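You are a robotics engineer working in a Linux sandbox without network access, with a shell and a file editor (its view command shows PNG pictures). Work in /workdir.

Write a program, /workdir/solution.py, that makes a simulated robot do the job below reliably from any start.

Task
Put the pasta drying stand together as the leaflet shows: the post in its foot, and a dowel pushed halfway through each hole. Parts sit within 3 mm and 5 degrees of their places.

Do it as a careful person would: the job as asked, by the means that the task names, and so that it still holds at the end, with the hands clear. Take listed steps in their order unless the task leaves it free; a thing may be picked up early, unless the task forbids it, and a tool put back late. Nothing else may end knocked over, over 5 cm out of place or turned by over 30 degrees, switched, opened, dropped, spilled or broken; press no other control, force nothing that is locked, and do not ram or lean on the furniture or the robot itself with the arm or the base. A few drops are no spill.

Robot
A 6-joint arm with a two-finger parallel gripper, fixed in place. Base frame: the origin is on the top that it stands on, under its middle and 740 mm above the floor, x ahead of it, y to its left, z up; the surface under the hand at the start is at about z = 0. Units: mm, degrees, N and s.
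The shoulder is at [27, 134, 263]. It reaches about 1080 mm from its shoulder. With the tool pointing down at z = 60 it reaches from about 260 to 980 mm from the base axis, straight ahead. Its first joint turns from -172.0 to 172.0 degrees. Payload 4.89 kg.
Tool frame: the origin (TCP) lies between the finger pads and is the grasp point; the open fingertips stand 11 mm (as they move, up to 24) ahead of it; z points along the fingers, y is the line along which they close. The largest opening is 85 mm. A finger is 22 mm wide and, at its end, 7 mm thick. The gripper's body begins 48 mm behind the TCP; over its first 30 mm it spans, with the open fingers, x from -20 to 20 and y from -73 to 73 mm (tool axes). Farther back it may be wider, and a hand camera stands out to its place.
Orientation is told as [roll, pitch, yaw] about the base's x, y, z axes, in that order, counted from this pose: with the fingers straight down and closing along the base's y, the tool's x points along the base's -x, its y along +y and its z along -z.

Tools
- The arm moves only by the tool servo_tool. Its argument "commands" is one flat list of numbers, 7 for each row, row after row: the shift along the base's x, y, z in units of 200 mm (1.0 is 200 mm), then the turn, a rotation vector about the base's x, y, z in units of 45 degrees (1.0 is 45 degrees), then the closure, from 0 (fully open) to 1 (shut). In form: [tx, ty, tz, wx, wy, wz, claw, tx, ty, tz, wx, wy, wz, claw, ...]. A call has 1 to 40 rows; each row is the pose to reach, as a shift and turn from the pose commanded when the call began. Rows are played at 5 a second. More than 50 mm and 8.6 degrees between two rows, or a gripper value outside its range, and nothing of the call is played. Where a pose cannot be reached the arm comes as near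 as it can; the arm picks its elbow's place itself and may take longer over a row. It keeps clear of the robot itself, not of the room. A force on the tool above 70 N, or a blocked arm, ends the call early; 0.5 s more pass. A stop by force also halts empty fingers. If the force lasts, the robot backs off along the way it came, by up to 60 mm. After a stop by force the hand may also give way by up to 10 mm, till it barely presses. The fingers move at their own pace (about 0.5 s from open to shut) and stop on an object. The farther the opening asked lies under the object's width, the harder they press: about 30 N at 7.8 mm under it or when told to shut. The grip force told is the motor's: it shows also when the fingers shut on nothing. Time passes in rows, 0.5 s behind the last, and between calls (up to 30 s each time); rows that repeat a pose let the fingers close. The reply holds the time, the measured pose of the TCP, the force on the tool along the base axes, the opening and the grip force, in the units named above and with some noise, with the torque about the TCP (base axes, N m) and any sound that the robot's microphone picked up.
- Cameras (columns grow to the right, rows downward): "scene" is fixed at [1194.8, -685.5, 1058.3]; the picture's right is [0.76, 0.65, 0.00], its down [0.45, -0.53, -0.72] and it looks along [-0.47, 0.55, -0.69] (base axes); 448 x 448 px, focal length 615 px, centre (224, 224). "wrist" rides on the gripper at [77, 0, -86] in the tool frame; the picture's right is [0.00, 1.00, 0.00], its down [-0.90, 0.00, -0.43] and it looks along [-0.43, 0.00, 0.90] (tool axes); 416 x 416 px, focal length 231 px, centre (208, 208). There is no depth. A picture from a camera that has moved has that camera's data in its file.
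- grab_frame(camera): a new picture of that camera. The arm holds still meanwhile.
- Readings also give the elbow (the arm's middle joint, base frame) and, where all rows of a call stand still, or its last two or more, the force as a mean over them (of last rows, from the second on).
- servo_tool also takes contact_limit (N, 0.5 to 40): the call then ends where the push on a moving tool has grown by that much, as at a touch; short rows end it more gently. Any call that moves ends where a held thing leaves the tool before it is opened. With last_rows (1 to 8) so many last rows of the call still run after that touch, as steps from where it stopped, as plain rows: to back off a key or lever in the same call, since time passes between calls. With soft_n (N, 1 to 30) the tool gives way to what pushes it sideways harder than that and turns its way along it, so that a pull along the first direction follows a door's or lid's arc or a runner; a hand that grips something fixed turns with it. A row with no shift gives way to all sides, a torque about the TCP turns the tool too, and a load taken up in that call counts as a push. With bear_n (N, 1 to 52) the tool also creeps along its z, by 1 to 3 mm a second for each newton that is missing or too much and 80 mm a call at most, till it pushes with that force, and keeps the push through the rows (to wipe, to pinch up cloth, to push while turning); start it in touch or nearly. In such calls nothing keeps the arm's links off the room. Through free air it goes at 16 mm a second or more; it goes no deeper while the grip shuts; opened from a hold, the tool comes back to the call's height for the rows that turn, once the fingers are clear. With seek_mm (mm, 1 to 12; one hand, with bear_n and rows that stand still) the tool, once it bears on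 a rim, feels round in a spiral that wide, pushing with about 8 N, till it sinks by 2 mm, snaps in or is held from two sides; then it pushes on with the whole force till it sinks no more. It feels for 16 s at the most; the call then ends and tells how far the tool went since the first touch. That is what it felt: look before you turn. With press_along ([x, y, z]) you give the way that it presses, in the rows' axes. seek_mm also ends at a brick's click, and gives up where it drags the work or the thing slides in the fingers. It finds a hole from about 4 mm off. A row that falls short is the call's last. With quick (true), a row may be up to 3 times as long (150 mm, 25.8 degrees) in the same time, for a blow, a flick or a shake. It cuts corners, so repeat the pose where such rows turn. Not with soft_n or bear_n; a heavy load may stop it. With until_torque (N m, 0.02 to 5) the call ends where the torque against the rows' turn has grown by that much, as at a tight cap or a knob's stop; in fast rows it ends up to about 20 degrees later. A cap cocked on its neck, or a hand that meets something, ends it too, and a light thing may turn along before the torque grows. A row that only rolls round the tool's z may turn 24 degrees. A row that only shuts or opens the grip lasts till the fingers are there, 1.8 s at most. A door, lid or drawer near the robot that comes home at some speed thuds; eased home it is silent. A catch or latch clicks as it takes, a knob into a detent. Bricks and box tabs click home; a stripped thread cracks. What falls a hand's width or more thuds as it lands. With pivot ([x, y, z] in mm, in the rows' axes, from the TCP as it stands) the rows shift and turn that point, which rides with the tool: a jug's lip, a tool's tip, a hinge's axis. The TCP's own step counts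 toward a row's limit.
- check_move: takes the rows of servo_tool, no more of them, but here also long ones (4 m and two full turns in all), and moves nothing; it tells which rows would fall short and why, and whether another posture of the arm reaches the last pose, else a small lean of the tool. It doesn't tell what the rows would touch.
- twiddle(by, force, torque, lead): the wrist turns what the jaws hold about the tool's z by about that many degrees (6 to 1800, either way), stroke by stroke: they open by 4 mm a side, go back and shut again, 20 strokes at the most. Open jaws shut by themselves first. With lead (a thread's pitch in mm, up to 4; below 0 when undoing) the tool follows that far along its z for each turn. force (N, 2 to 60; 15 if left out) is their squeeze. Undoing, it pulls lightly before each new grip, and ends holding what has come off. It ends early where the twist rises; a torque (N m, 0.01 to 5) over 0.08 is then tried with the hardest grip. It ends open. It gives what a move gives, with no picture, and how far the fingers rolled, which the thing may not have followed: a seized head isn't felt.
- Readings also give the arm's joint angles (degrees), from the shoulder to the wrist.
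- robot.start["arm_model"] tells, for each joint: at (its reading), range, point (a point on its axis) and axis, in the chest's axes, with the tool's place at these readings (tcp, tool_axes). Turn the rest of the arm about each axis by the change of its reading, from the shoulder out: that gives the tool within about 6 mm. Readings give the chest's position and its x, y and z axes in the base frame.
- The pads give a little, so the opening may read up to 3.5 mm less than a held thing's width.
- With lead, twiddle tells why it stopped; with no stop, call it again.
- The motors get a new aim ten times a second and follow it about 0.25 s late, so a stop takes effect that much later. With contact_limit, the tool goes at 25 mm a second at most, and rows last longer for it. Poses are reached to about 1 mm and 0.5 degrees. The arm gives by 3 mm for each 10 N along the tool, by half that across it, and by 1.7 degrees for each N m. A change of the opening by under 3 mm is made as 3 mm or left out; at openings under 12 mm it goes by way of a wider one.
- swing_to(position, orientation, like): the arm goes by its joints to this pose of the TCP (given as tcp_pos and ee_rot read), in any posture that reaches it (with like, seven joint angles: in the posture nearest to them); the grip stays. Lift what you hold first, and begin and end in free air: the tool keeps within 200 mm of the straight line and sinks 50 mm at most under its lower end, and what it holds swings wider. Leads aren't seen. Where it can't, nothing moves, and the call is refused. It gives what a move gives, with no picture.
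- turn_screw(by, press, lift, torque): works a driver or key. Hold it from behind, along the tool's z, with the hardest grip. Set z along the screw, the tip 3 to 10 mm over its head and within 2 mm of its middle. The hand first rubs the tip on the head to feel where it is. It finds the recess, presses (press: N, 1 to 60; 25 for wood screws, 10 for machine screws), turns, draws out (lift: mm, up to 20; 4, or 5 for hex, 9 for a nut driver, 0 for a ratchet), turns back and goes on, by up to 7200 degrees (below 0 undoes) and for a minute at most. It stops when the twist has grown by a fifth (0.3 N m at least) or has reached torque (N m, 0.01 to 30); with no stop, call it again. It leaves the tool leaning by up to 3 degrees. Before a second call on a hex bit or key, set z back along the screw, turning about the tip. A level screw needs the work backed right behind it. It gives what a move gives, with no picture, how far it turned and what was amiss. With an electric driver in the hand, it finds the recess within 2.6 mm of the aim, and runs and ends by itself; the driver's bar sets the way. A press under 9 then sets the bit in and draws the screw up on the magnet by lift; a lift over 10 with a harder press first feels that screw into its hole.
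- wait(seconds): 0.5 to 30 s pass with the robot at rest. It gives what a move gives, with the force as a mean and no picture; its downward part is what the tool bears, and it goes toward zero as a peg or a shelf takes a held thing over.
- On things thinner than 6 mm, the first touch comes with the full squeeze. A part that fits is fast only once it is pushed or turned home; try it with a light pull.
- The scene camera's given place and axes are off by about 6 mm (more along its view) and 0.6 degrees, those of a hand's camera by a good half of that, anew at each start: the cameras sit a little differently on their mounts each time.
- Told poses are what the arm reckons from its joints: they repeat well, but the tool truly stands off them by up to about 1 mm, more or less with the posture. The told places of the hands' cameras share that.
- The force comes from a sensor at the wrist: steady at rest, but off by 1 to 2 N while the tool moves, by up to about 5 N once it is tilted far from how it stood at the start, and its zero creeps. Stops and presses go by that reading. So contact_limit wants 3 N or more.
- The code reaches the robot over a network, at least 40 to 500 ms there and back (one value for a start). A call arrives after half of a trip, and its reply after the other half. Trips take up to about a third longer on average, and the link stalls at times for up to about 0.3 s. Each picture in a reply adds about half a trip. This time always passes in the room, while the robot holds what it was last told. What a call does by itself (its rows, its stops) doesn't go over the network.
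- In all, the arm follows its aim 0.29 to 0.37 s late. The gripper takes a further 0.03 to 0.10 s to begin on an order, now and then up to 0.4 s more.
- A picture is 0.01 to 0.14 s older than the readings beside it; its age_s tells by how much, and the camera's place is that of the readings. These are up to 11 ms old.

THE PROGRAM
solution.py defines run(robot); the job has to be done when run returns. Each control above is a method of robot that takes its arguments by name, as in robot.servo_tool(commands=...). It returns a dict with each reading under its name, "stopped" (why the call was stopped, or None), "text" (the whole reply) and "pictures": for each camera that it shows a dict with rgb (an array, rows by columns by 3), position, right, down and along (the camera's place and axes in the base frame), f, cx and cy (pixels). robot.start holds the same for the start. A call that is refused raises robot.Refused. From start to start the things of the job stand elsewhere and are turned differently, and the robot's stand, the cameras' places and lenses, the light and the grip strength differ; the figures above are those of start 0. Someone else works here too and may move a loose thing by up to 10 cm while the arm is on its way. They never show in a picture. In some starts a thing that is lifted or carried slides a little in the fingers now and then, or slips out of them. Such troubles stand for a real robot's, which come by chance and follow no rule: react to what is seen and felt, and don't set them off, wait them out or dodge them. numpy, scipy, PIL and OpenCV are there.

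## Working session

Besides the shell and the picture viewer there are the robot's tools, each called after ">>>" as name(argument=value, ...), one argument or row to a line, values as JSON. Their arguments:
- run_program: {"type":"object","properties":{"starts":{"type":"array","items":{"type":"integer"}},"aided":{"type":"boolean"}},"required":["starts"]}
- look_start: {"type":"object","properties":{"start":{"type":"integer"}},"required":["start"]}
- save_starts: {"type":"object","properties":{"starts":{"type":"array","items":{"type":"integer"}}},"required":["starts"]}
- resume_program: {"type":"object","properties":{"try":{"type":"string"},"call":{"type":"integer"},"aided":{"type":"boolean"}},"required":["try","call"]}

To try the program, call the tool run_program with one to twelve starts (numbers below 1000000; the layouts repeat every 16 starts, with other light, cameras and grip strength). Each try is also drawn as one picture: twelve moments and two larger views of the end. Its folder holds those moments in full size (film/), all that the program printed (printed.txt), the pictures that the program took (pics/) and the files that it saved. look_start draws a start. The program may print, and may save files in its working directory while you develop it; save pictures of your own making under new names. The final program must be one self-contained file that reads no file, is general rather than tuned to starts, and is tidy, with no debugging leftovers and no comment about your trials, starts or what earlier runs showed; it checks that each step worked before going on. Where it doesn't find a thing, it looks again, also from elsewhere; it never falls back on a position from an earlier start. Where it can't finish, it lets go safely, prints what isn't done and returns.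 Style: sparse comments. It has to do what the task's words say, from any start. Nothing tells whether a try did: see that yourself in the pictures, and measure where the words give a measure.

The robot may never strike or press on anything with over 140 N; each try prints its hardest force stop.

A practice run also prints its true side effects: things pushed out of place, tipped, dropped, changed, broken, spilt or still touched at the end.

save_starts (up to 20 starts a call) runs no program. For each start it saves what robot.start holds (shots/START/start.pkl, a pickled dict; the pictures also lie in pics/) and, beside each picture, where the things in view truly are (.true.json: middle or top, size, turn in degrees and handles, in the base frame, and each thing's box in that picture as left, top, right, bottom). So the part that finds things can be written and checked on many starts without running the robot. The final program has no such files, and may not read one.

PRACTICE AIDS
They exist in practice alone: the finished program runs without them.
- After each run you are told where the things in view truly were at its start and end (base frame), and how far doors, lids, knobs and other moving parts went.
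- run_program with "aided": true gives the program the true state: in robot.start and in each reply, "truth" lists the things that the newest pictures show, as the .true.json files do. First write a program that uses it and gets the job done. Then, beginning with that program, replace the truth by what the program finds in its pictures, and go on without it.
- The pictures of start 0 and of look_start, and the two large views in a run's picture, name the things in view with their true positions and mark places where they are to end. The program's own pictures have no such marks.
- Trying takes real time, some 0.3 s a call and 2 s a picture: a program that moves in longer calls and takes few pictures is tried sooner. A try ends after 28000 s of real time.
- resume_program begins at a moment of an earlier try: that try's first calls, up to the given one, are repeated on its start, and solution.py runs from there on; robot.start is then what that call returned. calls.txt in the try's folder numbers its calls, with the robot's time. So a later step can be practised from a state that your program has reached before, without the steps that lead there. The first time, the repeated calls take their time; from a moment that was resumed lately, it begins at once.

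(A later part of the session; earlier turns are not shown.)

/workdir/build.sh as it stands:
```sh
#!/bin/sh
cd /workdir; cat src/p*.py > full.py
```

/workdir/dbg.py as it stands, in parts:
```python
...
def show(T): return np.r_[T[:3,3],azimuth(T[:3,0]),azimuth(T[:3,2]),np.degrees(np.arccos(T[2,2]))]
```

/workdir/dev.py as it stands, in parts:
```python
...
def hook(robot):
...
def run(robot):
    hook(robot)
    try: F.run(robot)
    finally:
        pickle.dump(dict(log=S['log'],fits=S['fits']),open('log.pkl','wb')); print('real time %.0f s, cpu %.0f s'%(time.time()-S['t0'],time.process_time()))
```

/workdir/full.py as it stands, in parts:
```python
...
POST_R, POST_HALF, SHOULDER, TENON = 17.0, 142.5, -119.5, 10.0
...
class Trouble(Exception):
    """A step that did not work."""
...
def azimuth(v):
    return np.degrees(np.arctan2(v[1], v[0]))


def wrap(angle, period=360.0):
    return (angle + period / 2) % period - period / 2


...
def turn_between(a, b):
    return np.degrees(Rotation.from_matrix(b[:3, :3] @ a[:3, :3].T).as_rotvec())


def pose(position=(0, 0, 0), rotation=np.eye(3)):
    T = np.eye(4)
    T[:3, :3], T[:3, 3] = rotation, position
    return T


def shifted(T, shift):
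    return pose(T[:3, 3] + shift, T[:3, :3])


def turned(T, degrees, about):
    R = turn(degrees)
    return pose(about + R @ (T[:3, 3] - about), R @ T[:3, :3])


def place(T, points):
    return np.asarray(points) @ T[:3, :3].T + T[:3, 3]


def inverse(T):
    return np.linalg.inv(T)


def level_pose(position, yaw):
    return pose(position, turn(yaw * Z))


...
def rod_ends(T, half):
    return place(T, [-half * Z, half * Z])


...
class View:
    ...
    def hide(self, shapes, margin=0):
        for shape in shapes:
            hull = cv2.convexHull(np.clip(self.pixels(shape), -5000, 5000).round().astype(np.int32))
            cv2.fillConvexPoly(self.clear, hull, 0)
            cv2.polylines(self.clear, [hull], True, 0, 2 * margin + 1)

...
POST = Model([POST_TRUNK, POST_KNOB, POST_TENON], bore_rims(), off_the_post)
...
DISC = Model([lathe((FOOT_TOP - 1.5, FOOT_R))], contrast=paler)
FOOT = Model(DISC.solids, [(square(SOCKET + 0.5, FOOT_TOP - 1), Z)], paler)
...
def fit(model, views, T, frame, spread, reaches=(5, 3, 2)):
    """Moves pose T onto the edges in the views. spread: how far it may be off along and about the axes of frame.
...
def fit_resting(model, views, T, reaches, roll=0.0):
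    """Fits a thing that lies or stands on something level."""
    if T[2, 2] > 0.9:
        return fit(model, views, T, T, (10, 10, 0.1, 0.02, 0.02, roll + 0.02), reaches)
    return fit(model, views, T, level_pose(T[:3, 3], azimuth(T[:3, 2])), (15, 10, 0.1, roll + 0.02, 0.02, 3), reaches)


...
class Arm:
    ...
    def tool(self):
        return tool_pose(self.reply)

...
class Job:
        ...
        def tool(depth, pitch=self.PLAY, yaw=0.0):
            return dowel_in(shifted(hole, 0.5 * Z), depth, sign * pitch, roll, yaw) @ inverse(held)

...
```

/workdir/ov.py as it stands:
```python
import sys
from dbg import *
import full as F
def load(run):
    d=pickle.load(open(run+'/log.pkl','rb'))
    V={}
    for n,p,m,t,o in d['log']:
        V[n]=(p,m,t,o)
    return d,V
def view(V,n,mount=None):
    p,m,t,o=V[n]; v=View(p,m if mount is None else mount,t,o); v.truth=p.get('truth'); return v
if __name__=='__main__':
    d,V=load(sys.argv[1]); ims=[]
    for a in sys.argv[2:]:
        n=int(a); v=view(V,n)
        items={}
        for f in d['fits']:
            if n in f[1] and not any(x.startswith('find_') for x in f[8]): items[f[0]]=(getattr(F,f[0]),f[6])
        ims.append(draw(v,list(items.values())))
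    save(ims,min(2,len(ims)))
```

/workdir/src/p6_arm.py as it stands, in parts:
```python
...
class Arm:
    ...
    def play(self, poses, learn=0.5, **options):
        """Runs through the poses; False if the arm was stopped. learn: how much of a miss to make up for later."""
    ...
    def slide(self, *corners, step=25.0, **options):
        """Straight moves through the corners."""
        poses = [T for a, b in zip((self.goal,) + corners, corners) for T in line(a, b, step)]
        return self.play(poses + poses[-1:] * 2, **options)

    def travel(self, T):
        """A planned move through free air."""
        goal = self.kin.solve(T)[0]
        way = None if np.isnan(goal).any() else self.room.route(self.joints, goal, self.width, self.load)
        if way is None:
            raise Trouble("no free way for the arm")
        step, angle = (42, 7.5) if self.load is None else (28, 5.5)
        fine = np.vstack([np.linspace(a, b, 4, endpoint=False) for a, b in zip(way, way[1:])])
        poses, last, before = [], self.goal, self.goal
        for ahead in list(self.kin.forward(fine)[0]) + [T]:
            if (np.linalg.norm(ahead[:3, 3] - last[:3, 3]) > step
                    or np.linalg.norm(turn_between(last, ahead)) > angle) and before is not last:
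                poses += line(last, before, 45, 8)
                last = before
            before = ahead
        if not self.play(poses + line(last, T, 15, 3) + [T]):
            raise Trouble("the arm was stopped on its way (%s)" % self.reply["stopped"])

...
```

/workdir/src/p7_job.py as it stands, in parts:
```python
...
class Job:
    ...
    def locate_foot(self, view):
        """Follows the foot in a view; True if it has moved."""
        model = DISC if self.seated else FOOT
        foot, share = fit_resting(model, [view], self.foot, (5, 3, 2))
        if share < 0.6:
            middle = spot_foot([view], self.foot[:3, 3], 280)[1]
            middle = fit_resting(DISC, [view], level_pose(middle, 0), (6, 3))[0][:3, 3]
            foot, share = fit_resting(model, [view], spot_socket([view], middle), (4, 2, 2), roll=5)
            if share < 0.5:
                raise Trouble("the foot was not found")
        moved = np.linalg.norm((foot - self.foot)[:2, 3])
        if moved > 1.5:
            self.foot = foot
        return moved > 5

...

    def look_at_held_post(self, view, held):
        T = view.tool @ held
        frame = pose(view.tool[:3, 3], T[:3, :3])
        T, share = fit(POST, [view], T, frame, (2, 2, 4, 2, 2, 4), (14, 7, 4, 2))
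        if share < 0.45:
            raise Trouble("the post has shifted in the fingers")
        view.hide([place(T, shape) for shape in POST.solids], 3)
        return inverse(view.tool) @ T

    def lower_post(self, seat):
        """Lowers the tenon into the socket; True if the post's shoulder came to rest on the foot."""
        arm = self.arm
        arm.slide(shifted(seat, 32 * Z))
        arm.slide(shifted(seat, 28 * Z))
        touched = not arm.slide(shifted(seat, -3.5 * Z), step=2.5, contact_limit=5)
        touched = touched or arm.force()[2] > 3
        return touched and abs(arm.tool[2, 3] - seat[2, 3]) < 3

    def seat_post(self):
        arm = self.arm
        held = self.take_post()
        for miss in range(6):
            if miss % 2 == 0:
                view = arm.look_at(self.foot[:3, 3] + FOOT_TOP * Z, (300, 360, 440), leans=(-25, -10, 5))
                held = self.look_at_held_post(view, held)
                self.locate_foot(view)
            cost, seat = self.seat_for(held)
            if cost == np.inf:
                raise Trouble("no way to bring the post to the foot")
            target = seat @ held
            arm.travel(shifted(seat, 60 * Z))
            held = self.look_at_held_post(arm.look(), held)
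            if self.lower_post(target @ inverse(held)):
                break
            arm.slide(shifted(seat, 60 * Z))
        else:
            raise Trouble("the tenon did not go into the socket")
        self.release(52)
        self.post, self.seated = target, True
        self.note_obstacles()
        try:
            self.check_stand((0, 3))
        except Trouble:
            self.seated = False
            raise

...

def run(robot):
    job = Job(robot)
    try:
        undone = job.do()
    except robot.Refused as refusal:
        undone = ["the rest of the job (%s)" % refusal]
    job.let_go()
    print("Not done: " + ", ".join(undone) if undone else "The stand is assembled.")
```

```bash
cd /workdir; cat > t_held.py <<'EOF'
from ov import *
d,V=load('runs/020_start48')
prior=None
def err(T,v):
    t=[t for t in v.truth if t['name']=='drilled post'][0]
    return '%s yaw %.1f tilt %.1f'%((T[:3,3]-t['centre'])@T[:3,:3],wrap(azimuth(T[:3,0])-t['yaw']),show(T)[5]-t['tilt'])
for f in d['fits']:
    if f[8][0]=='take_post': prior=None
    if f[8][0]=='look_at_held_post':
        v=view(V,f[1][0])
        if prior is None: prior=inverse(v.tool)@f[2]; print('---')
        T=v.tool@prior
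        fr=pose(v.tool[:3,3],v.tool[:3,:3])
        R,s=fit(POST,[v],T,pose(place(v.tool,8*Z),T[:3,:3]),(2,2,4,2,2,4),(14,7,4,2))
        print(f[1],'prior',err(T,v),'| fit',err(R,v),'tenon shift',(place(R,-140*Z)-place(T,-140*Z))@v.tool[:3,:3],round(s,2))
EOF
python t_held.py
```

```text
---
[39] prior [-0.25  0.32  1.98] yaw -0.1 tilt 0.0 | fit [-1.28 -1.07  1.59] yaw -0.1 tilt -0.5 tenon shift [-1.27 -0.85  2.46] 0.46
[41] prior [0.35 0.72 2.11] yaw 1.0 tilt 0.4 | fit [-0.64  0.84  2.24] yaw -0.2 tilt 0.8 tenon shift [-1.75 -0.92  2.25] 0.58
[47] prior [0.53 0.52 2.29] yaw 0.7 tilt 0.2 | fit [-0.38  1.18  2.52] yaw -0.4 tilt -0.9 tenon shift [-1.34 -0.74  1.51] 0.54
[54] prior [0.1  0.18 1.88] yaw 0.1 tilt 0.1 | fit [-0.86  1.49  1.23] yaw -0.1 tilt -0.0 tenon shift [ 1.04 -0.89 -0.35] 0.59
[57] prior [0.41 0.94 1.94] yaw 0.7 tilt 0.2 | fit [-0.44  1.81  2.36] yaw -0.4 tilt 0.9 tenon shift [-1.45 -0.58  1.36] 0.54
[63] prior [-0.1   0.08  2.54] yaw 1.2 tilt -0.0 | fit [-0.92  1.3   2.94] yaw -0.4 tilt -0.7 tenon shift [-0.86 -0.61  0.53] 0.56
[70] prior [0.03 0.49 2.24] yaw -0.1 tilt -0.2 | fit [-0.98  1.09  1.72] yaw -0.5 tilt -0.3 tenon shift [ 0.61 -0.76  0.03] 0.55
[73] prior [0.04 0.85 2.16] yaw 0.4 tilt 0.1 | fit [-0.83  1.38  2.36] yaw -0.6 tilt 0.9 tenon shift [-1.24 -0.51  1.42] 0.63
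[79] prior [0.16 0.03 1.86] yaw 0.8 tilt -0.1 | fit [-0.63  1.09  2.25] yaw -0.4 tilt -0.8 tenon shift [-1.06 -0.46  0.83] 0.46
---
[100] prior [0.53 0.04 1.7 ] yaw -0.3 tilt 0.2 | fit [-0.38  1.05  1.55] yaw -0.8 tilt -0.4 tenon shift [-0.04 -0.81  0.32] 0.55
[103] prior [ 0.26 -0.19  1.56] yaw 2.3 tilt 0.3 | fit [-0.82  2.45  2.09] yaw -1.4 tilt 0.7 tenon shift [-0.25 -0.71 -0.53] 0.49
[109] prior [ 0.28 -0.35  2.02] yaw 2.5 tilt 0.0 | fit [-0.81  2.81  2.77] yaw -0.7 tilt -0.8 tenon shift [-0.33 -0.7  -0.79] 0.68
[116] prior [-0.33  0.41  1.8 ] yaw -0.1 tilt 0.8 | fit [-1.27  1.48  1.63] yaw -0.7 tilt 0.4 tenon shift [ 0.25 -0.71 -0.04] 0.59
[119] prior [0.25 0.17 1.45] yaw 2.4 tilt -0.2 | fit [-0.87  3.5   2.16] yaw -0.7 tilt -0.6 tenon shift [-0.11 -0.64 -1.  ] 0.81
[125] prior [-0.36  0.05  1.45] yaw 2.8 tilt 0.3 | fit [-1.43  3.14  2.22] yaw -0.3 tilt -0.6 tenon shift [-0.04 -0.58 -1.23] 0.85
[132] prior [ 0.09 -0.48  1.79] yaw 0.1 tilt 0.6 | fit [-0.7  -0.19  1.75] yaw -0.1 tilt 1.0 tenon shift [ 0.71 -0.68 -0.96] 0.49
[135] prior [-0.3   0.4   2.38] yaw 2.4 tilt -0.7 | fit [-1.41  3.64  3.09] yaw -0.6 tilt 0.3 tenon shift [ 0.05 -0.62 -1.22] 0.72
[141] prior [ 0.53 -0.13  2.11] yaw 2.1 tilt 0.0 | fit [-0.51  2.75  2.84] yaw -1.1 tilt -0.8 tenon shift [-0.06 -0.54 -1.12] 0.52
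---
[162] prior [0.59 1.9  1.95] yaw 0.1 tilt 0.1 | fit [-0.45  1.83  1.55] yaw 0.1 tilt -1.4 tenon shift [-1.9  -0.5   3.42] 0.48
[164] prior [0.77 1.33 1.64] yaw 0.2 tilt 0.4 | fit [-0.06  1.74  1.74] yaw -1.0 tilt -0.8 tenon shift [-2.15 -0.36  2.88] 0.42
---
[181] prior [ 0.36 -2.22  1.37] yaw -0.3 tilt -0.7 | fit [-0.24 -0.33  1.87] yaw -0.6 tilt -1.4 tenon shift [-0.4   0.01 -0.33] 0.65
[184] prior [-0.32 -1.77  1.34] yaw 0.3 tilt -0.1 | fit [-0.87  0.59  2.11] yaw -0.6 tilt -0.9 tenon shift [-0.47  0.07 -0.69] 0.56
[190] prior [-0.41 -1.62  0.83] yaw 0.4 tilt -0.1 | fit [-0.93  1.26  1.63] yaw -0.7 tilt -0.9 tenon shift [-0.09  0.21 -1.26] 0.56
[196] prior [-0.14 -1.8   1.9 ] yaw 0.0 tilt -0.2 | fit [-0.65  0.16  2.21] yaw -0.5 tilt -0.5 tenon shift [ 0.49  0.52 -1.23] 0.79
[198] prior [ 0.07 -1.75  1.61] yaw 0.9 tilt -0.4 | fit [-0.36  0.65  2.3 ] yaw 0.0 tilt -0.7 tenon shift [-0.28  0.7  -0.84] 0.61
[204] prior [-0.06 -2.17  1.91] yaw 0.8 tilt -0.1 | fit [-0.49  0.64  2.67] yaw -0.2 tilt -0.7 tenon shift [-0.08  0.7  -1.22] 0.63
[211] prior [-0.46 -2.47  1.04] yaw -0.1 tilt 0.0 | fit [-0.91  0.78  1.27] yaw -0.8 tilt 0.8 tenon shift [ 2.79  0.54 -4.43] 0.64
[214] prior [-0.35 -1.67  1.32] yaw 0.7 tilt 0.9 | fit [-0.77  0.81  2.09] yaw 0.0 tilt 1.5 tenon shift [-0.22  0.72 -1.03] 0.61
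[220] prior [-0.   -2.    1.53] yaw 0.7 tilt -0.5 | fit [-0.41  0.55  2.39] yaw -0.4 tilt -0.7 tenon shift [-0.05  0.79 -1.44] 0.63
---
[240] prior [0.02 1.38 1.52] yaw -0.3 tilt 0.1 | fit [-1.   -0.15  2.41] yaw -0.8 tilt 0.9 tenon shift [-0.49 -0.19 -0.87] 0.87
[243] prior [0.28 1.8  1.48] yaw 1.2 tilt -0.2 | fit [-0.59  2.6   2.5 ] yaw -0.3 tilt 0.4 tenon shift [-1.2  -0.22 -0.04] 0.5
[249] prior [-0.44  1.27  0.51] yaw 1.3 tilt -0.2 | fit [-1.27  2.2   1.64] yaw -0.6 tilt -0.6 tenon shift [-0.84 -0.12 -0.75] 0.63
[255] prior [0.1  1.96 0.89] yaw 0.2 tilt -0.2 | fit [-0.99 -0.45 -1.59] yaw -0.2 tilt -0.2 tenon shift [0.61 0.18 3.48] 0.63
[257] prior [0.32 1.27 0.98] yaw 1.6 tilt -0.5 | fit [-0.54  2.25  2.11] yaw -0.3 tilt -0.3 tenon shift [-0.94  0.   -0.6 ] 0.5
[263] prior [0.04 1.67 0.66] yaw 1.1 tilt -0.4 | fit [-0.84  3.15  1.85] yaw -1.1 tilt -0.4 tenon shift [-0.63  0.05 -1.13] 0.83
[270] prior [0.37 0.89 1.55] yaw 0.2 tilt -0.3 | fit [-0.66 -0.37  2.5 ] yaw -0.6 tilt 0.6 tenon shift [-0.38  0.15 -1.13] 0.68
[273] prior [-0.52  1.91  1.41] yaw 1.2 tilt 0.0 | fit [-1.43  3.75  2.92] yaw -1.8 tilt 0.6 tenon shift [-0.92  0.11 -1.24] 0.52
[279] prior [-0.17  2.    1.05] yaw 1.7 tilt -0.3 | fit [-1.05  3.52  2.37] yaw -0.8 tilt -0.7 tenon shift [-0.52  0.08 -1.52] 0.64
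---
[300] prior [0.85 1.31 1.43] yaw -0.1 tilt 0.0 | fit [-0.16  1.58  0.47] yaw -0.3 tilt -0.9 tenon shift [-0.48 -0.57  2.37] 0.55
[302] prior [0.17 1.64 1.49] yaw 1.1 tilt 0.8 | fit [-0.48  2.77  1.53] yaw -1.0 tilt 0.4 tenon shift [-0.98 -0.45  1.37] 0.34
---
[318] prior [-0.88 -1.32  1.08] yaw 0.0 tilt 0.1 | fit [-1.45 -0.5   1.37] yaw -0.2 tilt 0.4 tenon shift [ 0.58 -0.24 -1.32] 0.55
[320] prior [-0.14 -0.84  1.38] yaw 0.7 tilt 0.3 | fit [-0.5   1.37  2.22] yaw -0.1 tilt 1.2 tenon shift [-0.69 -0.07 -0.47] 0.52
[326] prior [-0.48 -0.59  1.47] yaw 0.2 tilt -0.1 | fit [-0.86  1.47  2.32] yaw -1.1 tilt -0.9 tenon shift [-0.63  0.   -0.58] 0.6
[332] prior [-0.48 -0.85  1.13] yaw 0.0 tilt -0.1 | fit [-0.89  1.54  1.67] yaw -0.2 tilt -1.1 tenon shift [-0.49  0.04 -0.22] 0.56
[334] prior [-0.3  -1.43  0.51] yaw 0.0 tilt -0.8 | fit [-0.7   0.18  1.39] yaw -1.4 tilt -1.2 tenon shift [-0.39  0.15 -0.98] 0.54
[340] prior [-0.37 -0.99  0.82] yaw 0.9 tilt -0.8 | fit [-0.67  1.04  1.87] yaw -0.7 tilt -1.3 tenon shift [-0.32  0.38 -1.36] 0.49
```

```bash
cd /workdir; python - <<'EOF'
p='src/p7_job.py'; s=open(p).read()
a=s.index('    def look_at_held_post'); b=s.index('    def seat_post')
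s=s[:a]+'''    def look_at_held_post(self, view, held):
        """The hold as the picture shows it. Unless the post has slid, only its roll is taken from there."""
        T = view.tool @ held
        seen, share = fit(POST, [view], T, pose(view.tool[:3, 3], T[:3, :3]), (2, 2, 4, 2, 2, 4), (14, 7, 4, 2))
        if share < 0.3:
            raise Trouble("the post has shifted in the fingers")
        view.hide([place(seen, shape) for shape in POST.solids], 3)
        if np.linalg.norm(rod_ends(seen, POST_HALF) - rod_ends(T, POST_HALF), axis=1).max() < 5.5:
            seen = T @ level_pose((0, 0, 0), turn_between(T, seen) @ T[:3, 2])
        return inverse(view.tool) @ seen

    def lower_post(self, seat):
        """Lowers the tenon into the socket, feeling for it if need be; True if the post's shoulder rests on the foot."""
        arm = self.arm
        arm.slide(shifted(seat, 34 * Z))
        arm.slide(shifted(seat, 30 * Z))
        if arm.slide(shifted(seat, -8 * Z), step=2.5, contact_limit=4):
            return False
        if arm.tool[2, 3] - seat[2, 3] > 15:
            arm.bear([arm.goal] * 5, 9, seek_mm=6)
        if 4 < arm.tool[2, 3] - seat[2, 3] < 25:
            arm.bear([turned(arm.goal, twist * Z, self.foot[:3, 3]) for twist in (0, 1, 2, 3, 3, 1, -1, -2, -3, -3, -1, 0, 0)], 7)
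        return abs(arm.tool[2, 3] - seat[2, 3]) < 6

'''+s[b:]
s=s.replace('''        model = DISC if self.seated else FOOT
        foot, share = fit_resting(model, [view], self.foot, (5, 3, 2))
''','''        model = DISC if self.seated else FOOT
        foot, share = fit_resting(model, [view], self.foot, (5, 3, 2), roll=0 if self.seated else 3)
''')
s=s.replace('''        if moved > 1.5:
            self.foot = foot
''','''        if moved > 2 or abs(turn_between(self.foot, foot)[2]) > 2.5:
            self.foot = foot
''')
open(p,'w').write(s)
p='src/p6_arm.py'; s=open(p).read()
s=s.replace('''    def travel(self, T):''','''    def bear(self, poses, force, **options):
        """Runs through the poses while pressing downward."""
        self.play(poses, bear_n=force, press_along=[0, 0, -1], **options)
        self.goal = self.tool

    def travel(self, T):''')
open(p,'w').write(s)
p='dev.py'; s=open(p).read()
s=s.replace("def run(robot):\n    hook(robot)\n","""class Abort(Exception): pass
def run(robot,budget=3):
    hook(robot)
    lg=Job.let_go; S['lg']=0
    def let_go(self):
        S['lg']+=1
        if S['lg']>budget: raise Abort()
        lg(self)
    Job.let_go=let_go
""")
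s=s.replace("    try: F.run(robot)\n","    try: F.run(robot)\n    except Abort: print('ABORTED')\n")
open(p,'w').write(s)
EOF
./build.sh; cat solution.py
```

```text
import sys; sys.path.insert(0,'/workdir')
from dev import run
```

>>> run_program(
  starts=[48],
  aided=true,
)

```text
start 48: the program ran to its end; ended at 503 s after 245 calls; force stops 0; side effects: none; picture: runs/021_start48/film.png
truly, at the start (base frame, mm): round foot middle [587.0, 197.0, 14.0], turned 179.0 degrees; drilled post middle [648.0, -54.0, 17.0], turned 46.0 degrees; dowel middle [344.0, 51.0, 21.0], turned 20.0 degrees; dowel middle [327.0, 95.0, 21.0], turned 20.0 degrees; dowel middle [312.0, 137.0, 21.0], turned 20.0 degrees; dowel middle [851.0, -8.0, 21.0], turned 1.0 degrees; dowel middle [850.0, 39.0, 21.0], turned 1.0 degrees; dowel middle [850.0, 84.0, 21.0], turned 1.0 degrees; leaflet middle [241.0, 337.0, 133.0], turned -2.0 degrees
truly, at the end (base frame, mm): round foot middle [587.0, 197.0, 14.0], turned 179.0 degrees; drilled post middle [587.0, 197.0, 148.0], turned 179.0 degrees; dowel middle [344.0, 51.0, 21.0], turned 20.0 degrees; dowel middle [327.0, 95.0, 21.0], turned 20.0 degrees; dowel middle [312.0, 137.0, 21.0], turned 20.0 degrees; dowel middle [587.0, 199.0, 176.0], turned 60.0 degrees; dowel middle [585.0, 197.0, 128.0], turned -2.0 degrees; dowel middle [586.0, 197.0, 152.0], turned 28.0 degrees; dowel rest middle [327.0, 94.0, 11.0], turned 20.0 degrees; leaflet middle [241.0, 337.0, 133.0], turned -2.0 degrees; post block middle [740.0, 205.0, 13.0], turned 0.0 degrees
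dowel 2: the arm was stopped on its way (None)
dowel 2: the arm was stopped on its way (None)
dowel 4: no free way for the arm
dowel 4: no free way for the arm
ABORTED
real time 461 s, cpu 25 s
```

```bash
cd /workdir; cat runs/021_start48/out.txt | cut -c1-230
```

```text
> survey [] #0 0s
  > rise [] #1 0s
  find_leaflet [5] [242.3 246.3   0. ]ERR [6.  4.8 0.3] yaw -2
  > look_round [] #5 8s
  find_leaflet [5, 8, 10, 12, 14] [237.  239.2   0. ]ERR [ 0.2 -2.2  0.2] yaw
  find_post [5, 8, 10, 12, 14] [650.  -53.3  17. ]ERR [2.  0.7 0. ] yaw 45
  > make_room [] #14 24s
  > calibrate [] #14 24s
    = {}
> seat_post [] #26 41s
  > take_post [] #26 41s
    > locate_post [] #26 41s
      find_post [29] [648.4 -54.8  17.1]ERR [ 0.4 -0.8  0.1] yaw
    > plan_post_grasp [] #29 46s
      = [ 0.9  8.5 46. ] z [-0.1 -0.8 -0.6] x [ 0.1  0.6 -0.8] [-0.4  0.4 -0.8]
    fit POST [33] share 0.71 moved [1.  0.4 0. ] [-2.4 -0.   0.1] ERR [ 1.3 -1.2  0.1] yaw 46.3/-43.7 true 46.0 tilt 90.0 true 90
    fit POST [29, 33] share 0.61 moved [-0.1  0.7 -0.4] [-0.2  0.   1. ] ERR [ 0.9 -1.   0.8] yaw 46.3/-43.7 true 46.0 tilt 89.8 true 90
    > take [34.0] #33 52s
      #34 [ 697.2 -100.1   55.4] F [ 1.2 -1.   0. ] w 46.0
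      #35 [682.5 -86.5  26.8] F [ 1.2 -1.   0.4] w 46.0
      #36 [682.5 -86.5  26.7] F [ 1.4 -0.9  0.5] w 33.6
      #37 [682.  -86.6  86.8] F [ 1.2 -0.9 -0.9] w 33.6
  > look_at_held_post [] #39 63s
    fit POST [39] share 0.44 moved [ 0.6 -1.8  0.4] [ 0.   0.3 -2.3] ERR [ 2.5 -0.5 -0.4] yaw 75.9/-14.7 true 75.0 tilt 80.2 true 80
  > locate_foot [] #39 63s
    fit FOOT [39] share 0.99 moved [-0.7  0.6 -0. ] [-0.  -0.  -0.1] ERR [-0.9  0.9 -0.8] yaw -0.6/86.9 true 179.0 tilt 0.0 true 0
  > look_at_held_post [] #41 71s
    fit POST [41] share 0.60 moved [0.6 0.1 0.4] [-0.8  0.4 -1. ] ERR [ 0.2 -0.1  2.2] yaw 178.7/-105.7 true 179.0 tilt 0.8 true 0
  > lower_post [] #41 72s
    #42 [586.4 188.5 227.6] F [ 1.3 -0.6 -1.4] w 33.6
    #43 [586.6 188.5 223.2] F [ 1.4 -0.6 -1.6] w 33.6
    #44 STOP stopped in row 15: the force on the tool changed by as much as was asked; the commanded pose now lies on the row's line, as far along as the tool got ['tcp_pos: [586.8, 188.5, 195.5]', 'ft_force: [1.1, -0.6, 0.5]', 'g
    = True
  > release [52] #44 79s
  > check_stand [(0, 3)] #46 82s
    > locate_foot [] #49 86s
      fit DISC [49] share 0.88 moved [-0.1 -0.2 -0. ] [ 0. -0.  0.] ERR [-0.3  0.  -0.8] yaw -0.5/83.9 true 179.0 tilt 0.0 true 0
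    > locate_foot [] #51 87s
      fit DISC [51] share 0.93 moved [-0.7  0.1 -0. ] [-0. -0. -0.] ERR [-0.9  0.4 -0.8] yaw -0.5/84.1 true 179.0 tilt 0.0 true 0
    fit SEATED_POST [49, 51] share 1.00 moved [-0.2  0.2  0. ] [ 0.1 -0.   0. ] ERR [-0.4  0.3 -0.5] yaw 179.5/-120.1 true 180.0 tilt 0.1 true 0
> fill_hole [0] #51 87s
  > insert_dowel [0] #51 87s
    > locate_dowel [0] #51 87s
      > plan_dowel [0] #52 88s
        = [853.   84.2  21. ] ((180, 0), 130) draw [0. 0. 2.]
      find_dowels [54] [849.8  83.6  21. ]ERR [-0.2 -0.4  0. ] yaw | [851.4  -9.7  21. ]ERR [ 0.4 -1.7 -0. ] yaw | [850.7  38.6  21. ]ERR [ 0.7 -0.4 -0. ] yaw | [846.4 -15.    5. ]ERR [ -4.6  -7.  -16. ]  | [849.6  35.8   5. ]ERR 
      > plan_dowel [0] #54 91s
        = [850.7  38.6  21. ] ((180, 0), 130) draw [0. 0. 2.]
    fit DOWEL [58] share 0.89 moved [2.1 0.9 0. ] [ 0.   0.  -0.2] ERR [2.8 0.5 0. ] yaw -178.7/1.5 true 1.0 tilt 90.0 true 8
    > take [10.0] #58 97s
      #59 [783.3  38.2  66.6] F [-0.2 -0.8 -0.1] w 30.4
      #60 [798.8  37.9  34.3] F [-0.5 -0.7 -0.1] w 30.4
      #61 [798.6  37.7  34.4] F [-0.5 -0.8  0.4] w 9.6
      #62 [798.1  37.9 109.6] F [-0.2 -0.8 -0.4] w 9.6
    > aim [0, 180, 0] #62 104s
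      fit DOWEL [64] share 0.53 moved [0.1 0.2 0.6] [-0.5 -0.3 -0. ] ERR [ 2.9  0.7 -0.5] yaw 176.4/-0.3 true -1.0 tilt 91.9 true 9
      fit SEATED_POST [64] share 0.45 moved [0.  1.  0.8] [-0.4  0.   0. ] ERR [-0.4  2.3  0.3] yaw 179.5/95.0 true 180.0 tilt 0.4 true 0
    > check_stand [] #64 112s
      > locate_foot [] #68 127s
        fit DISC [68] share 0.73 moved [ 0.4  0.7 -0. ] [-0.  0. -0.] ERR [ 0.3  0.9 -0.8] yaw -0.5/82.8 true 179.0 tilt 0.0 true 0
      fit SEATED_POST [68] share 0.89 moved [0.2 0.4 0.1] [-0.1  0.3  0.1] ERR [ 0.7  0.8 -0.4] yaw 179.6/12.7 true 180.0 tilt 0.3 true 0
    > aim [0, 180, 0] #68 127s
      fit DOWEL [70] share 0.53 moved [ 0.9 -0.1  0.4] [-0.1 -0.3 -0. ] ERR [ 3.2 -0.1 -0.4] yaw -173.8/-0.1 true -1.0 tilt 91.5 true 9
      fit SEATED_POST [70] share 0.88 moved [0.  0.9 1.1] [-0.3  0.   0. ] ERR [0.7 2.4 0.6] yaw 179.6/50.6 true 180.0 tilt 0.5 true 0
    > push [0, 0, -24, 130.0] #70 134s
      #71 [379.2 200.1 149.4] F [-0.5 -0.6 -0.5] w 9.6
      #72 [389.1 200.9 149.3] F [-0.2 -0.5 -0.6] w 9.6
      #73 [398.8 200.6 148.6] F [-0.5 -0.3  0.1] w 9.6
      #74 [409.5 200.7 148.7] F [-0.8 -0.8 -0.6] w 9.6
      #75 [419.3 200.5 148. ] F [-0.7 -0.5 -0.9] w 9.6
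      #76 [428.7 200.3 147.3] F [-0.2 -0.7 -0.6] w 9.6
      #77 [439.6 200.3 147.3] F [-1.3 -0.2 -1.2] w 9.6
      #78 [454.8 199.8 146.9] F [-0.8 -0.6 -0.5] w 9.6
      #79 [471.  199.9 146.7] F [-0.5 -0.5 -0.3] w 9.6
      #80 [487.1 200.2 145.6] F [-0.6 -0.6 -0.5] w 9.6
      #81 [503.4 200.1 145.2] F [-0.8 -0.6 -1. ] w 9.6
      #82 [519.1 199.8 144.7] F [-1.  -0.3 -0.8] w 9.6
      #83 [537.7 199.7 144.1] F [-1.1 -0.6  0. ] w 9.6
      #84 [532.5 200.  141.9] F [ 0.4 -0.3 -0.6] w 9.6
      = 130.0
    > release [24] #84 161s
  > centre_dowel [0] #86 164s
    > check_stand [] #86 164s
      > locate_foot [] #89 168s
        fit DISC [89] share 0.83 moved [ 0.  -0.3 -0. ] [-0.  0.  0.] ERR [-0.2 -0.  -0.8] yaw -0.5/82.3 true 179.0 tilt 0.0 true 0
      fit SEATED_POST [89] share 0.93 moved [ 0.2 -0.  -0. ] [0.1 0.1 0. ] ERR [ 0.1 -0.1 -0.5] yaw 179.6/-67.8 true 179.0 tilt 0.2 true 0
    > measure_dowel [0] #89 168s
      fit DOWEL [89] share 0.58 moved [1.9 0.1 0. ] [ 0.   0.  -0.3] ERR [-0.8 -1.2 -1. ] yaw 98.9/179.3 true -1.0 tilt 90.0 true 9
      fit DOWEL [89] share 0.40 moved [2.3 0.1 0. ] [-0.   0.1 -0.3] ERR [12.8 -1.3 -1. ] yaw 91.8/179.3 true -1.0 tilt 90.0 true 9
      fit DOWEL [89] share 0.60 moved [-0.5  0.2  0. ] [ 0.   0.1 -0.3] ERR [-12.4  -1.1  -1. ] yaw 92.1/179.4 true -1.0 tilt 90.0 true 9
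      = {0: 13.5}
    > push [0, 0, np.float64(116.48098507043596), 130.0] #93 175s
      #94 [475.4 197.5 146. ] F [ 0.3 -0.4 -0.4] w 9.6
      #95 [493.2 197.6 145.5] F [-0.3  0.1 -0.7] w 9.6
      #96 [489.1 197.6 142.2] F [ 0.1 -0.3 -0.2] w 9.6
      = 130.0
    > release [24] #96 181s
    > check_stand [] #98 184s
      > locate_foot [] #101 188s
        fit DISC [101] share 0.84 moved [-0.3 -0.2 -0. ] [-0.  0.  0.] ERR [-0.5  0.  -0.8] yaw -0.5/82.1 true 179.0 tilt 0.0 true 0
      fit SEATED_POST [101] share 0.98 moved [ 0.1 -0.1 -0. ] [ 0.2  0.1 -0. ] ERR [ 0.1 -0.3 -0.5] yaw 179.6/-71.8 true 179.0 tilt 0.2 true 0
    > measure_dowel [0] #101 188s
      fit DOWEL [101] share 0.50 moved [-5.2  0.1  0. ] [ 0.  -0.   0.5] ERR [-7.8 -0.3 -1. ] yaw 116.2/-179.9 true 0.0 tilt 89.9 true 9
      fit DOWEL [101] share 0.53 moved [1.6 0.1 0. ] [ 0.  -0.1  0.5] ERR [-0.5 -0.3 -1.1] yaw 126.5/-179.9 true 0.0 tilt 89.8 true 9
      fit DOWEL [101] share 0.40 moved [0.2 0.1 0. ] [ 0.  -0.   0.5] ERR [-27.2  -0.4  -1. ] yaw 117.3/-179.8 true 0.0 tilt 89.9 true 9
      = {0: -12.4}
    > push [0, 12, np.float64(117.57300513483938), 130.0] #106 200s
      #107 [696.4 199.1 145.3] F [-0.2 -0.7 -1.1] w 9.6
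      #108 [681.5 199.4 145.2] F [-0.1 -1.  -0. ] w 9.6
      #109 [685.1 199.  141.5] F [ 0.1 -0.8  0.3] w 9.6
      = 130.0
    > release [24] #109 205s
    > check_stand [] #111 208s
      > locate_foot [] #114 211s
        fit DISC [114] share 0.86 moved [-0.2  0.5 -0. ] [ 0. -0.  0.] ERR [-0.3  0.7 -0.8] yaw -0.5/84.0 true 179.0 tilt 0.0 true 0
      fit SEATED_POST [114] share 0.93 moved [-0.1  0.2  0. ] [-0.1 -0.2 -0.1] ERR [-0.7  0.6 -0.5] yaw 179.6/155.9 true 179.0 tilt 0.2 true 0
    > measure_dowel [0] #114 211s
      fit DOWEL [114] share 0.67 moved [-1.2  0.2 -0. ] [ 0.  -0.   0.2] ERR [ 0.6  0.4 -1. ] yaw -31.9/179.7 true -1.0 tilt 90.1 true 9
      fit DOWEL [114] share 0.67 moved [12.5  0.2 -0. ] [ 0.  -0.1 -0. ] ERR [ 0.9  0.4 -1. ] yaw -44.7/179.6 true -1.0 tilt 90.1 true 9
      fit DOWEL [114] share 0.60 moved [-3.5  0.2 -0. ] [0.  0.  0.4] ERR [-11.1   0.4  -1.1] yaw -22.1/179.9 true -1.0 tilt 90.2 true 9
      = {0: -1.2}
    > push [0, 12, np.float64(128.77458539761074), 130.0] #118 218s
      #119 [685.1 200.2 145.3] F [-0.4 -0.9 -0.5] w 9.6
      #120 [680.2 199.9 145.1] F [ 0.7 -1.2  0.5] w 9.6
      #121 [684.4 199.4 141.9] F [-0.3 -1.1  0.8] w 9.6
      = 130.0
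    > release [24] #121 223s
    > check_stand [] #123 226s
      > locate_foot [] #126 229s
        fit DISC [126] share 0.84 moved [-0.2  0.5 -0. ] [ 0. -0. -0.] ERR [-0.4  0.7 -0.8] yaw -0.5/83.9 true 179.0 tilt 0.0 true 0
      fit SEATED_POST [126] share 0.93 moved [-0.   0.3  0. ] [-0.2 -0.2 -0. ] ERR [-0.6 -0.  -0.5] yaw 179.5/126.5 true 179.0 tilt 0.3 true 0
    > measure_dowel [0] #126 229s
      fit DOWEL [126] share 0.71 moved [ 0.3  0.2 -0. ] [ 0.  -0.1  0.4] ERR [ 0.2  0.7 -1. ] yaw -68.8/179.9 true -1.0 tilt 90.1 true 9
      fit DOWEL [126] share 0.67 moved [ 9.9  0.2 -0. ] [ 0.  -0.1  0.2] ERR [ 4.6  0.8 -1. ] yaw -65.1/179.7 true -1.0 tilt 90.1 true 9
      fit DOWEL [126] share 0.70 moved [-13.1   0.2  -0. ] [ 0.  -0.   0.5] ERR [-0.4  0.6 -1. ] yaw -61.3/-180.0 true -1.0 tilt 90.1 true 9
      = {0: 0.3}
> fill_hole [1] #126 229s
  > insert_dowel [1] #126 229s
    > locate_dowel [1] #126 229s
      > plan_dowel [1] #127 230s
        = [849.8  83.6  21. ] ((180, 0), 130) draw [0. 0. 2.]
      find_dowels [129] [848.7  84.   21. ]ERR [-0.3 -0.   0. ] yaw | [849.6 -10.7  17. ]ERR [-2.4 -2.7 -4. ] yaw
      > plan_dowel [1] #129 233s
        = [848.7  84.   21. ] ((180, 0), 130) draw [0. 0. 2.]
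    fit DOWEL [132] share 0.91 moved [3.4 0.6 0. ] [-0.   0.  -0.2] ERR [3.  0.7 0. ] yaw -137.1/1.7 true 1.0 tilt 90.0 true 9
    > take [10.0] #132 239s
      #133 [782.8  82.6  66.5] F [ 0.2 -0.6 -0.3] w 30.0
      #134 [798.   83.1  35.1] F [-0.4 -0.5 -0.4] w 30.0
      #135 [798.1  83.   35.1] F [-0.5 -0.5 -0.5] w 9.6
      #136 [797.8  82.9 109.5] F [-0.1 -0.5 -0.7] w 9.6
    > aim [1, 180, 0] #136 246s
      #137 STOP None ['tcp_pos: [384.0, 73.4, 173.3]', 'ft_force: [0.2, -0.2, -0.9]', 'grip_width: 9.6', 'joint angles: [-26.9, -23.4, 0.0, 159.0, 149.1, 71.2, -53.1]', "out of reach, approached as far as the arm can: row 20 (row 
      !! the arm was stopped on its way (None)
    !! the arm was stopped on its way (None)
  !! the arm was stopped on its way (None)
> let_go [] #137 251s
  > release [30] #139 261s
> fill_hole [1] #141 263s
  > insert_dowel [1] #141 263s
    > locate_dowel [1] #141 263s
      > plan_dowel [1] #142 265s
        = [849.6 -10.7  17. ] ((180, 0), 130) draw [0. 0. 2.]
      find_dowels [144] [851.   -8.4  21. ]ERR [-1.  -0.4  0. ] yaw | [847.8  84.8  21. ]ERR [-1.2 -0.2  0. ] yaw | [842.1  90.6   5. ]ERR [ -6.9   5.6 -16. ] 
      > plan_dowel [1] #144 268s
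        = [847.8  84.8  21. ] ((180, 0), 130) draw [0. 0. 2.]
    fit DOWEL [147] share 0.96 moved [2.  0.7 0. ] [-0.  -0.  -0.2] ERR [0.8 0.7 0. ] yaw 1.4/2.2 true 2.0 tilt 90.0 true 9
    > take [10.0] #147 273s
      #148 [781.1  82.9  66.3] F [-0.2 -0.5 -0.4] w 29.5
      #149 [795.8  83.4  34.5] F [-0.5 -0.3 -0.1] w 29.5
      #150 [795.7  83.4  34.4] F [-0.6 -0.5  0.2] w 9.6
      #151 [795.2  83.2 109.6] F [-0.5 -0.6 -1. ] w 9.6
    > aim [1, 180, 0] #151 279s
      #152 STOP None ['tcp_pos: [384.6, 72.4, 171.4]', 'ft_force: [0.5, -1.1, -0.2]', 'grip_width: 9.6', 'joint angles: [-26.4, -22.5, 0.0, 159.2, 150.6, 71.8, -52.1]', "out of reach, approached as far as the arm can: row 18 (row 
      !! the arm was stopped on its way (None)
    !! the arm was stopped on its way (None)
  !! the arm was stopped on its way (None)
> let_go [] #152 284s
  > release [30] #154 295s
> fill_hole [1] #156 297s
  > insert_dowel [1] #156 297s
    > locate_dowel [1] #156 297s
      > plan_dowel [1] #157 299s
        = [851.   -8.4  21. ] ((180, 12), 130) draw [0. 0. 2.]
      find_dowels [160] [852.7  -6.6  21. ]ERR [-0.3 -0.6  0. ] yaw | [848.9  86.2  21. ]ERR [-1.1  0.2 -0. ] yaw | [843.9  91.3   5. ]ERR [ -6.1   5.3 -16. ] 
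      > plan_dowel [1] #160 304s
        = [848.9  86.2  21. ] ((180, 24), 130) draw [0. 0. 2.]
    fit DOWEL [164] share 0.77 moved [ 1.5 -0.2  0. ] [-0.  -0.  -0.2] ERR [0.4 0.1 0. ] yaw 2.0/2.9 true 3.0 tilt 90.0 true 9
    > take [10.0] #164 310s
      #165 [781.1  82.8  66.4] F [-0.2 -0.5 -0.3] w 30.4
      #166 [796.2  83.   34.9] F [-0.1 -0.4 -0.5] w 30.4
      #167 [796.2  83.   34.9] F [-0.1 -0.6 -0.2] w 9.6
      #168 [795.8  83.4 109.5] F [-0.3 -0.7 -0.5] w 9.6
    > aim [1, 180, 24] #168 317s
      fit DOWEL [170] share 0.84 moved [-0.7  0.4 -0.4] [-0.4 -0.6 -0. ] ERR [0.2 0.1 0.8] yaw 122.4/29.6 true 29.0 tilt 91.2 true 33
      fit SEATED_POST [170] share 0.53 moved [0.  0.6 1.4] [-0.1  0.   0. ] ERR [-1.   0.8  0.9] yaw 179.5/124.1 true 179.0 tilt 0.4 true 0
    > push [1, 24, -24, 130.0] #170 322s
      #171 [408.2  91.4 171.8] F [ 0.8 -0.1 -0.9] w 9.6
      #172 [417.5  96.3 171.7] F [ 0.9 -0.5 -0.6] w 9.6
      #173 [426.1 102.2 171.2] F [ 0.3 -0.4  0.1] w 9.6
      #174 [434.5 106.1 170.3] F [ 0.8 -0.1 -0.4] w 9.6
      #175 [442.8 111.6 170.9] F [ 0.  -0.2 -1. ] w 9.6
      #176 [451.6 116.4 170.2] F [ 0.7 -0.8 -1.1] w 9.6
      #177 [460.9 121.2 169.8] F [ 0.6 -0.5 -1.2] w 9.6
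      #178 [474.1 129.  168.8] F [ 0.7 -0.6 -1.4] w 9.6
      #179 [488.6 137.2 168.3] F [ 0.6 -0.2 -1. ] w 9.6
      #180 [502.7 145.4 168.1] F [ 0.6 -0.3 -1.2] w 9.6
      #181 [515.9 152.4 167.5] F [ 0.8 -0.1 -1.2] w 9.6
      #182 [529.9 160.7 167.4] F [ 0.8 -0.4 -1.4] w 9.6
      #183 [543.8 168.6 166.5] F [ 0.3 -0.8 -0.2] w 9.6
      #184 [547.  169.7 166.3] F [ 0.1 -0.4 -1.1] w 9.6
      #185 [541.9 167.4 164.7] F [ 1.6 -0.3 -1.2] w 9.6
      = 130.0
    > release [24] #185 352s
  > centre_dowel [1] #187 355s
    > check_stand [] #187 355s
      > locate_foot [] #190 359s
        fit DISC [190] share 0.80 moved [ 0.4 -0.2 -0. ] [-0.  0. -0.] ERR [ 0.2  0.1 -0.8] yaw -0.5/82.9 true 179.0 tilt 0.0 true 0
      fit SEATED_POST [190] share 0.76 moved [ 0.1  0.  -0. ] [-0.   0.1 -0. ] ERR [ 1.1 -0.7 -0.5] yaw 179.5/6.4 true 179.0 tilt 0.1 true 0
    > measure_dowel [1] #190 359s
      fit DOWEL [190] share 0.75 moved [0.8 0.1 0. ] [-0.   0.2 -0.4] ERR [-0.5 -1.2 -1. ] yaw 43.0/-150.9 true 29.0 tilt 90.1 true 29
      fit DOWEL [190] share 0.45 moved [4.8 0.1 0. ] [-0.   0.1 -0.4] ERR [ 8.2  3.6 -1. ] yaw 62.2/-150.9 true 29.0 tilt 90.0 true 29
      fit DOWEL [190] share 0.60 moved [0.5 0.1 0. ] [-0.   0.1 -0.3] ERR [-12.6  -7.9  -1. ] yaw 51.7/-150.8 true 29.0 tilt 90.1 true 29
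      = {0: 0.3, 1: 0.8}
> fill_hole [2] #190 359s
  > insert_dowel [2] #190 359s
    > locate_dowel [2] #190 359s
      > plan_dowel [2] #191 360s
        = [852.7  -6.6  21. ] ((180, 0), 130) draw [0. 0. 2.]
      find_dowels [193] [853.5  -6.6  21. ]ERR [ 0.5 -0.6  0. ] yaw
      > plan_dowel [2] #193 364s
        = [853.5  -6.6  21. ] ((180, 0), 130) draw [0. 0. 2.]
    fit DOWEL [197] share 0.88 moved [2.4 0.7 0. ] [-0.   0.  -0.1] ERR [2.8 0.2 0. ] yaw 2.8/3.1 true 3.0 tilt 90.0 true 9
    > take [10.0] #197 370s
      #198 [786.4  -9.6  66.1] F [-0.8 -0.5 -0.2] w 30.0
      #199 [801.4  -8.9  35.1] F [-0.6 -0.1 -0.1] w 30.0
      #200 [801.3  -8.8  35.2] F [-0.7 -0.   0.2] w 9.6
      #201 [801.4  -8.5 109.7] F [-0.2  0.1 -0.9] w 9.6
    > aim [2, 180, 0] #201 377s
      fit DOWEL [203] share 0.78 moved [-0.2  0.4  0.4] [-0.4 -0.7 -0. ] ERR [0.6 2.3 0.7] yaw -120.7/59.8 true 59.0 tilt 91.3 true 9
      fit SEATED_POST [203] share 0.53 moved [0.  1.  1.2] [-0.6  0.   0. ] ERR [-1.   0.5  0.6] yaw 179.5/145.1 true 179.0 tilt 0.6 true 0
    > push [2, 0, -24, 130.0] #203 382s
      #204 [479.8  19.2 197.2] F [ 0.1 -0.4 -1.1] w 9.6
      #205 [484.8  28.  197. ] F [ 0.3 -0.3 -1.1] w 9.6
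      #206 [489.7  36.4 196.6] F [ 0.6 -0.1 -1.1] w 9.6
      #207 [494.6  45.4 196.4] F [ 0.4 -0.4 -1.1] w 9.6
      #208 [500.2  53.6 196. ] F [ 0.1 -0.6 -1.2] w 9.6
      #209 [505.   62.3 195.9] F [ 0.5 -0.7  0.1] w 9.6
      #210 [509.5  70.9 194.7] F [ 0.5 -0.6 -1.1] w 9.6
      #211 [518.3  85.  194.5] F [ 0.8 -0.5 -1.2] w 9.6
      #212 [526.1  98.5 194.1] F [ 0.5 -0.6 -1.2] w 9.6
      #213 [534.3 112.1 193.7] F [ 0.5 -0.4 -1. ] w 9.6
      #214 [542.7 125.8 193. ] F [ 0.2 -0.6 -1.4] w 9.6
      #215 [550.1 139.5 192.7] F [ 0.4 -0.5 -1.5] w 9.6
      #216 [558.8 153.9 192. ] F [ 0.3 -0.2 -0.9] w 9.6
      #217 [561.2 157.2 191.8] F [ 0.6 -0.1 -1.1] w 9.6
      #218 [557.8 151.5 189.9] F [ 0.8 -0.2 -0.8] w 9.6
      = 130.0
    > release [24] #218 415s
  > centre_dowel [2] #220 418s
    > check_stand [] #220 418s
      > locate_foot [] #223 422s
        fit DISC [223] share 0.81 moved [ 0.2 -0.1 -0. ] [ 0. -0.  0.] ERR [ 0.   0.2 -0.8] yaw -0.5/84.5 true 179.0 tilt 0.0 true 0
      fit SEATED_POST [223] share 0.88 moved [-0.1  0.2  0. ] [-0.1 -0.1 -0. ] ERR [-0.6  0.7 -0.5] yaw 179.5/137.5 true 179.0 tilt 0.2 true 0
    > measure_dowel [2] #223 423s
      fit DOWEL [223] share 0.70 moved [ 3.3 -0.   0. ] [ 0.   0.2 -0. ] ERR [-0.4 -1.  -1. ] yaw 6.1/-120.5 true 59.0 tilt 90.1 true 9
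      fit DOWEL [223] share 0.60 moved [ 7.9 -0.   0. ] [ 0.   0.1 -0. ] ERR [ 4.4  7.1 -1. ] yaw -17.9/-120.5 true 59.0 tilt 90.0 true 9
      fit DOWEL [223] share 0.71 moved [-10.5  -0.    0. ] [ 0.   0.2 -0. ] ERR [-0.5 -1.2 -1. ] yaw 15.1/-120.5 true 59.0 tilt 90.2 true 9
      = {0: 0.3, 1: 0.8, 2: 3.5}
    > push [2, 0, np.float64(126.49423288589793), 130.0] #227 430s
      #228 [535.1 110.3 193.9] F [ 0.4  0.6 -0.6] w 9.6
      #229 [540.4 118.9 193.5] F [-0.  -0.2 -0.1] w 9.6
      #230 [536.6 113.3 190.3] F [ 0.8 -0.1 -0.5] w 9.6
      = 130.0
    > release [24] #230 436s
    > check_stand [] #232 439s
      > locate_foot [] #235 443s
        fit DISC [235] share 0.81 moved [-0.4  0.1 -0. ] [ 0. -0.  0.] ERR [-0.6  0.4 -0.8] yaw -0.5/83.9 true 179.0 tilt 0.0 true 0
      fit SEATED_POST [235] share 0.90 moved [-0.1  0.2 -0. ] [-0.1 -0.1  0. ] ERR [-0.6  0.6 -0.5] yaw 179.5/143.9 true 179.0 tilt 0.1 true 0
    > measure_dowel [2] #235 443s
      fit DOWEL [235] share 0.71 moved [-0.3 -0.2  0. ] [-0.   0.2  0.7] ERR [-0.7 -1.  -1. ] yaw 21.3/-119.8 true 60.0 tilt 90.2 true 9
      fit DOWEL [235] share 0.71 moved [13.2 -0.1  0. ] [-0.   0.2  0.7] ERR [-0.5 -0.5 -0.9] yaw 17.0/-119.8 true 60.0 tilt 90.2 true 9
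      fit DOWEL [235] share 0.40 moved [-3.5 -0.2  0. ] [-0.   0.2  0.6] ERR [ -6.  -10.4  -1. ] yaw 14.9/-119.9 true 60.0 tilt 90.1 true 9
      = {0: 0.3, 1: 0.8, 2: -0.8}
> fill_hole [3] #235 443s
  > insert_dowel [3] #235 443s
    > locate_dowel [3] #235 443s
      > plan_dowel [3] #236 444s
        = [343.   44.2  21. ] ((180, 0), 130) draw [0. 0. 2.]
      find_dowels [238] [310.7 137.4  21. ]ERR [-1.3  0.4  0. ] yaw | [326.7  95.4  21. ]ERR [-0.3  0.4  0. ] yaw | [343.5  50.7  21. ]ERR [-0.5 -0.3  0. ] yaw | [301.9 138.7   5. ]ERR [-10.1   1.7 -16. ]  | [319.   94.7   5. ]ERR
      > plan_dowel [3] #238 448s
        = [343.5  50.7  21. ] ((180, 0), 130) draw [0. 0. 2.]
    !! no free way for the arm
  !! no free way for the arm
> let_go [] #239 451s
  > release [44.4] #239 451s
> fill_hole [3] #241 455s
  > insert_dowel [3] #241 455s
    > locate_dowel [3] #241 455s
      > plan_dowel [3] #242 456s
        = [343.5  50.7  21. ] ((180, 0), 130) draw [0. 0. 2.]
      find_dowels [244] [310.8 137.   21. ]ERR [-1.2 -0.   0. ] yaw | [343.5  50.3  21. ]ERR [-0.5 -0.7  0. ] yaw | [326.5  94.8  21. ]ERR [-0.5 -0.2 -0. ] yaw | [314.4 142.3   5. ]ERR [  2.4   5.3 -16. ]  | [336.6  46.8   5. ]ERR
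      > plan_dowel [3] #244 458s
        = [343.5  50.3  21. ] ((180, -12), 130) draw [0. 0. 2.]
    !! no free way for the arm
  !! no free way for the arm
```

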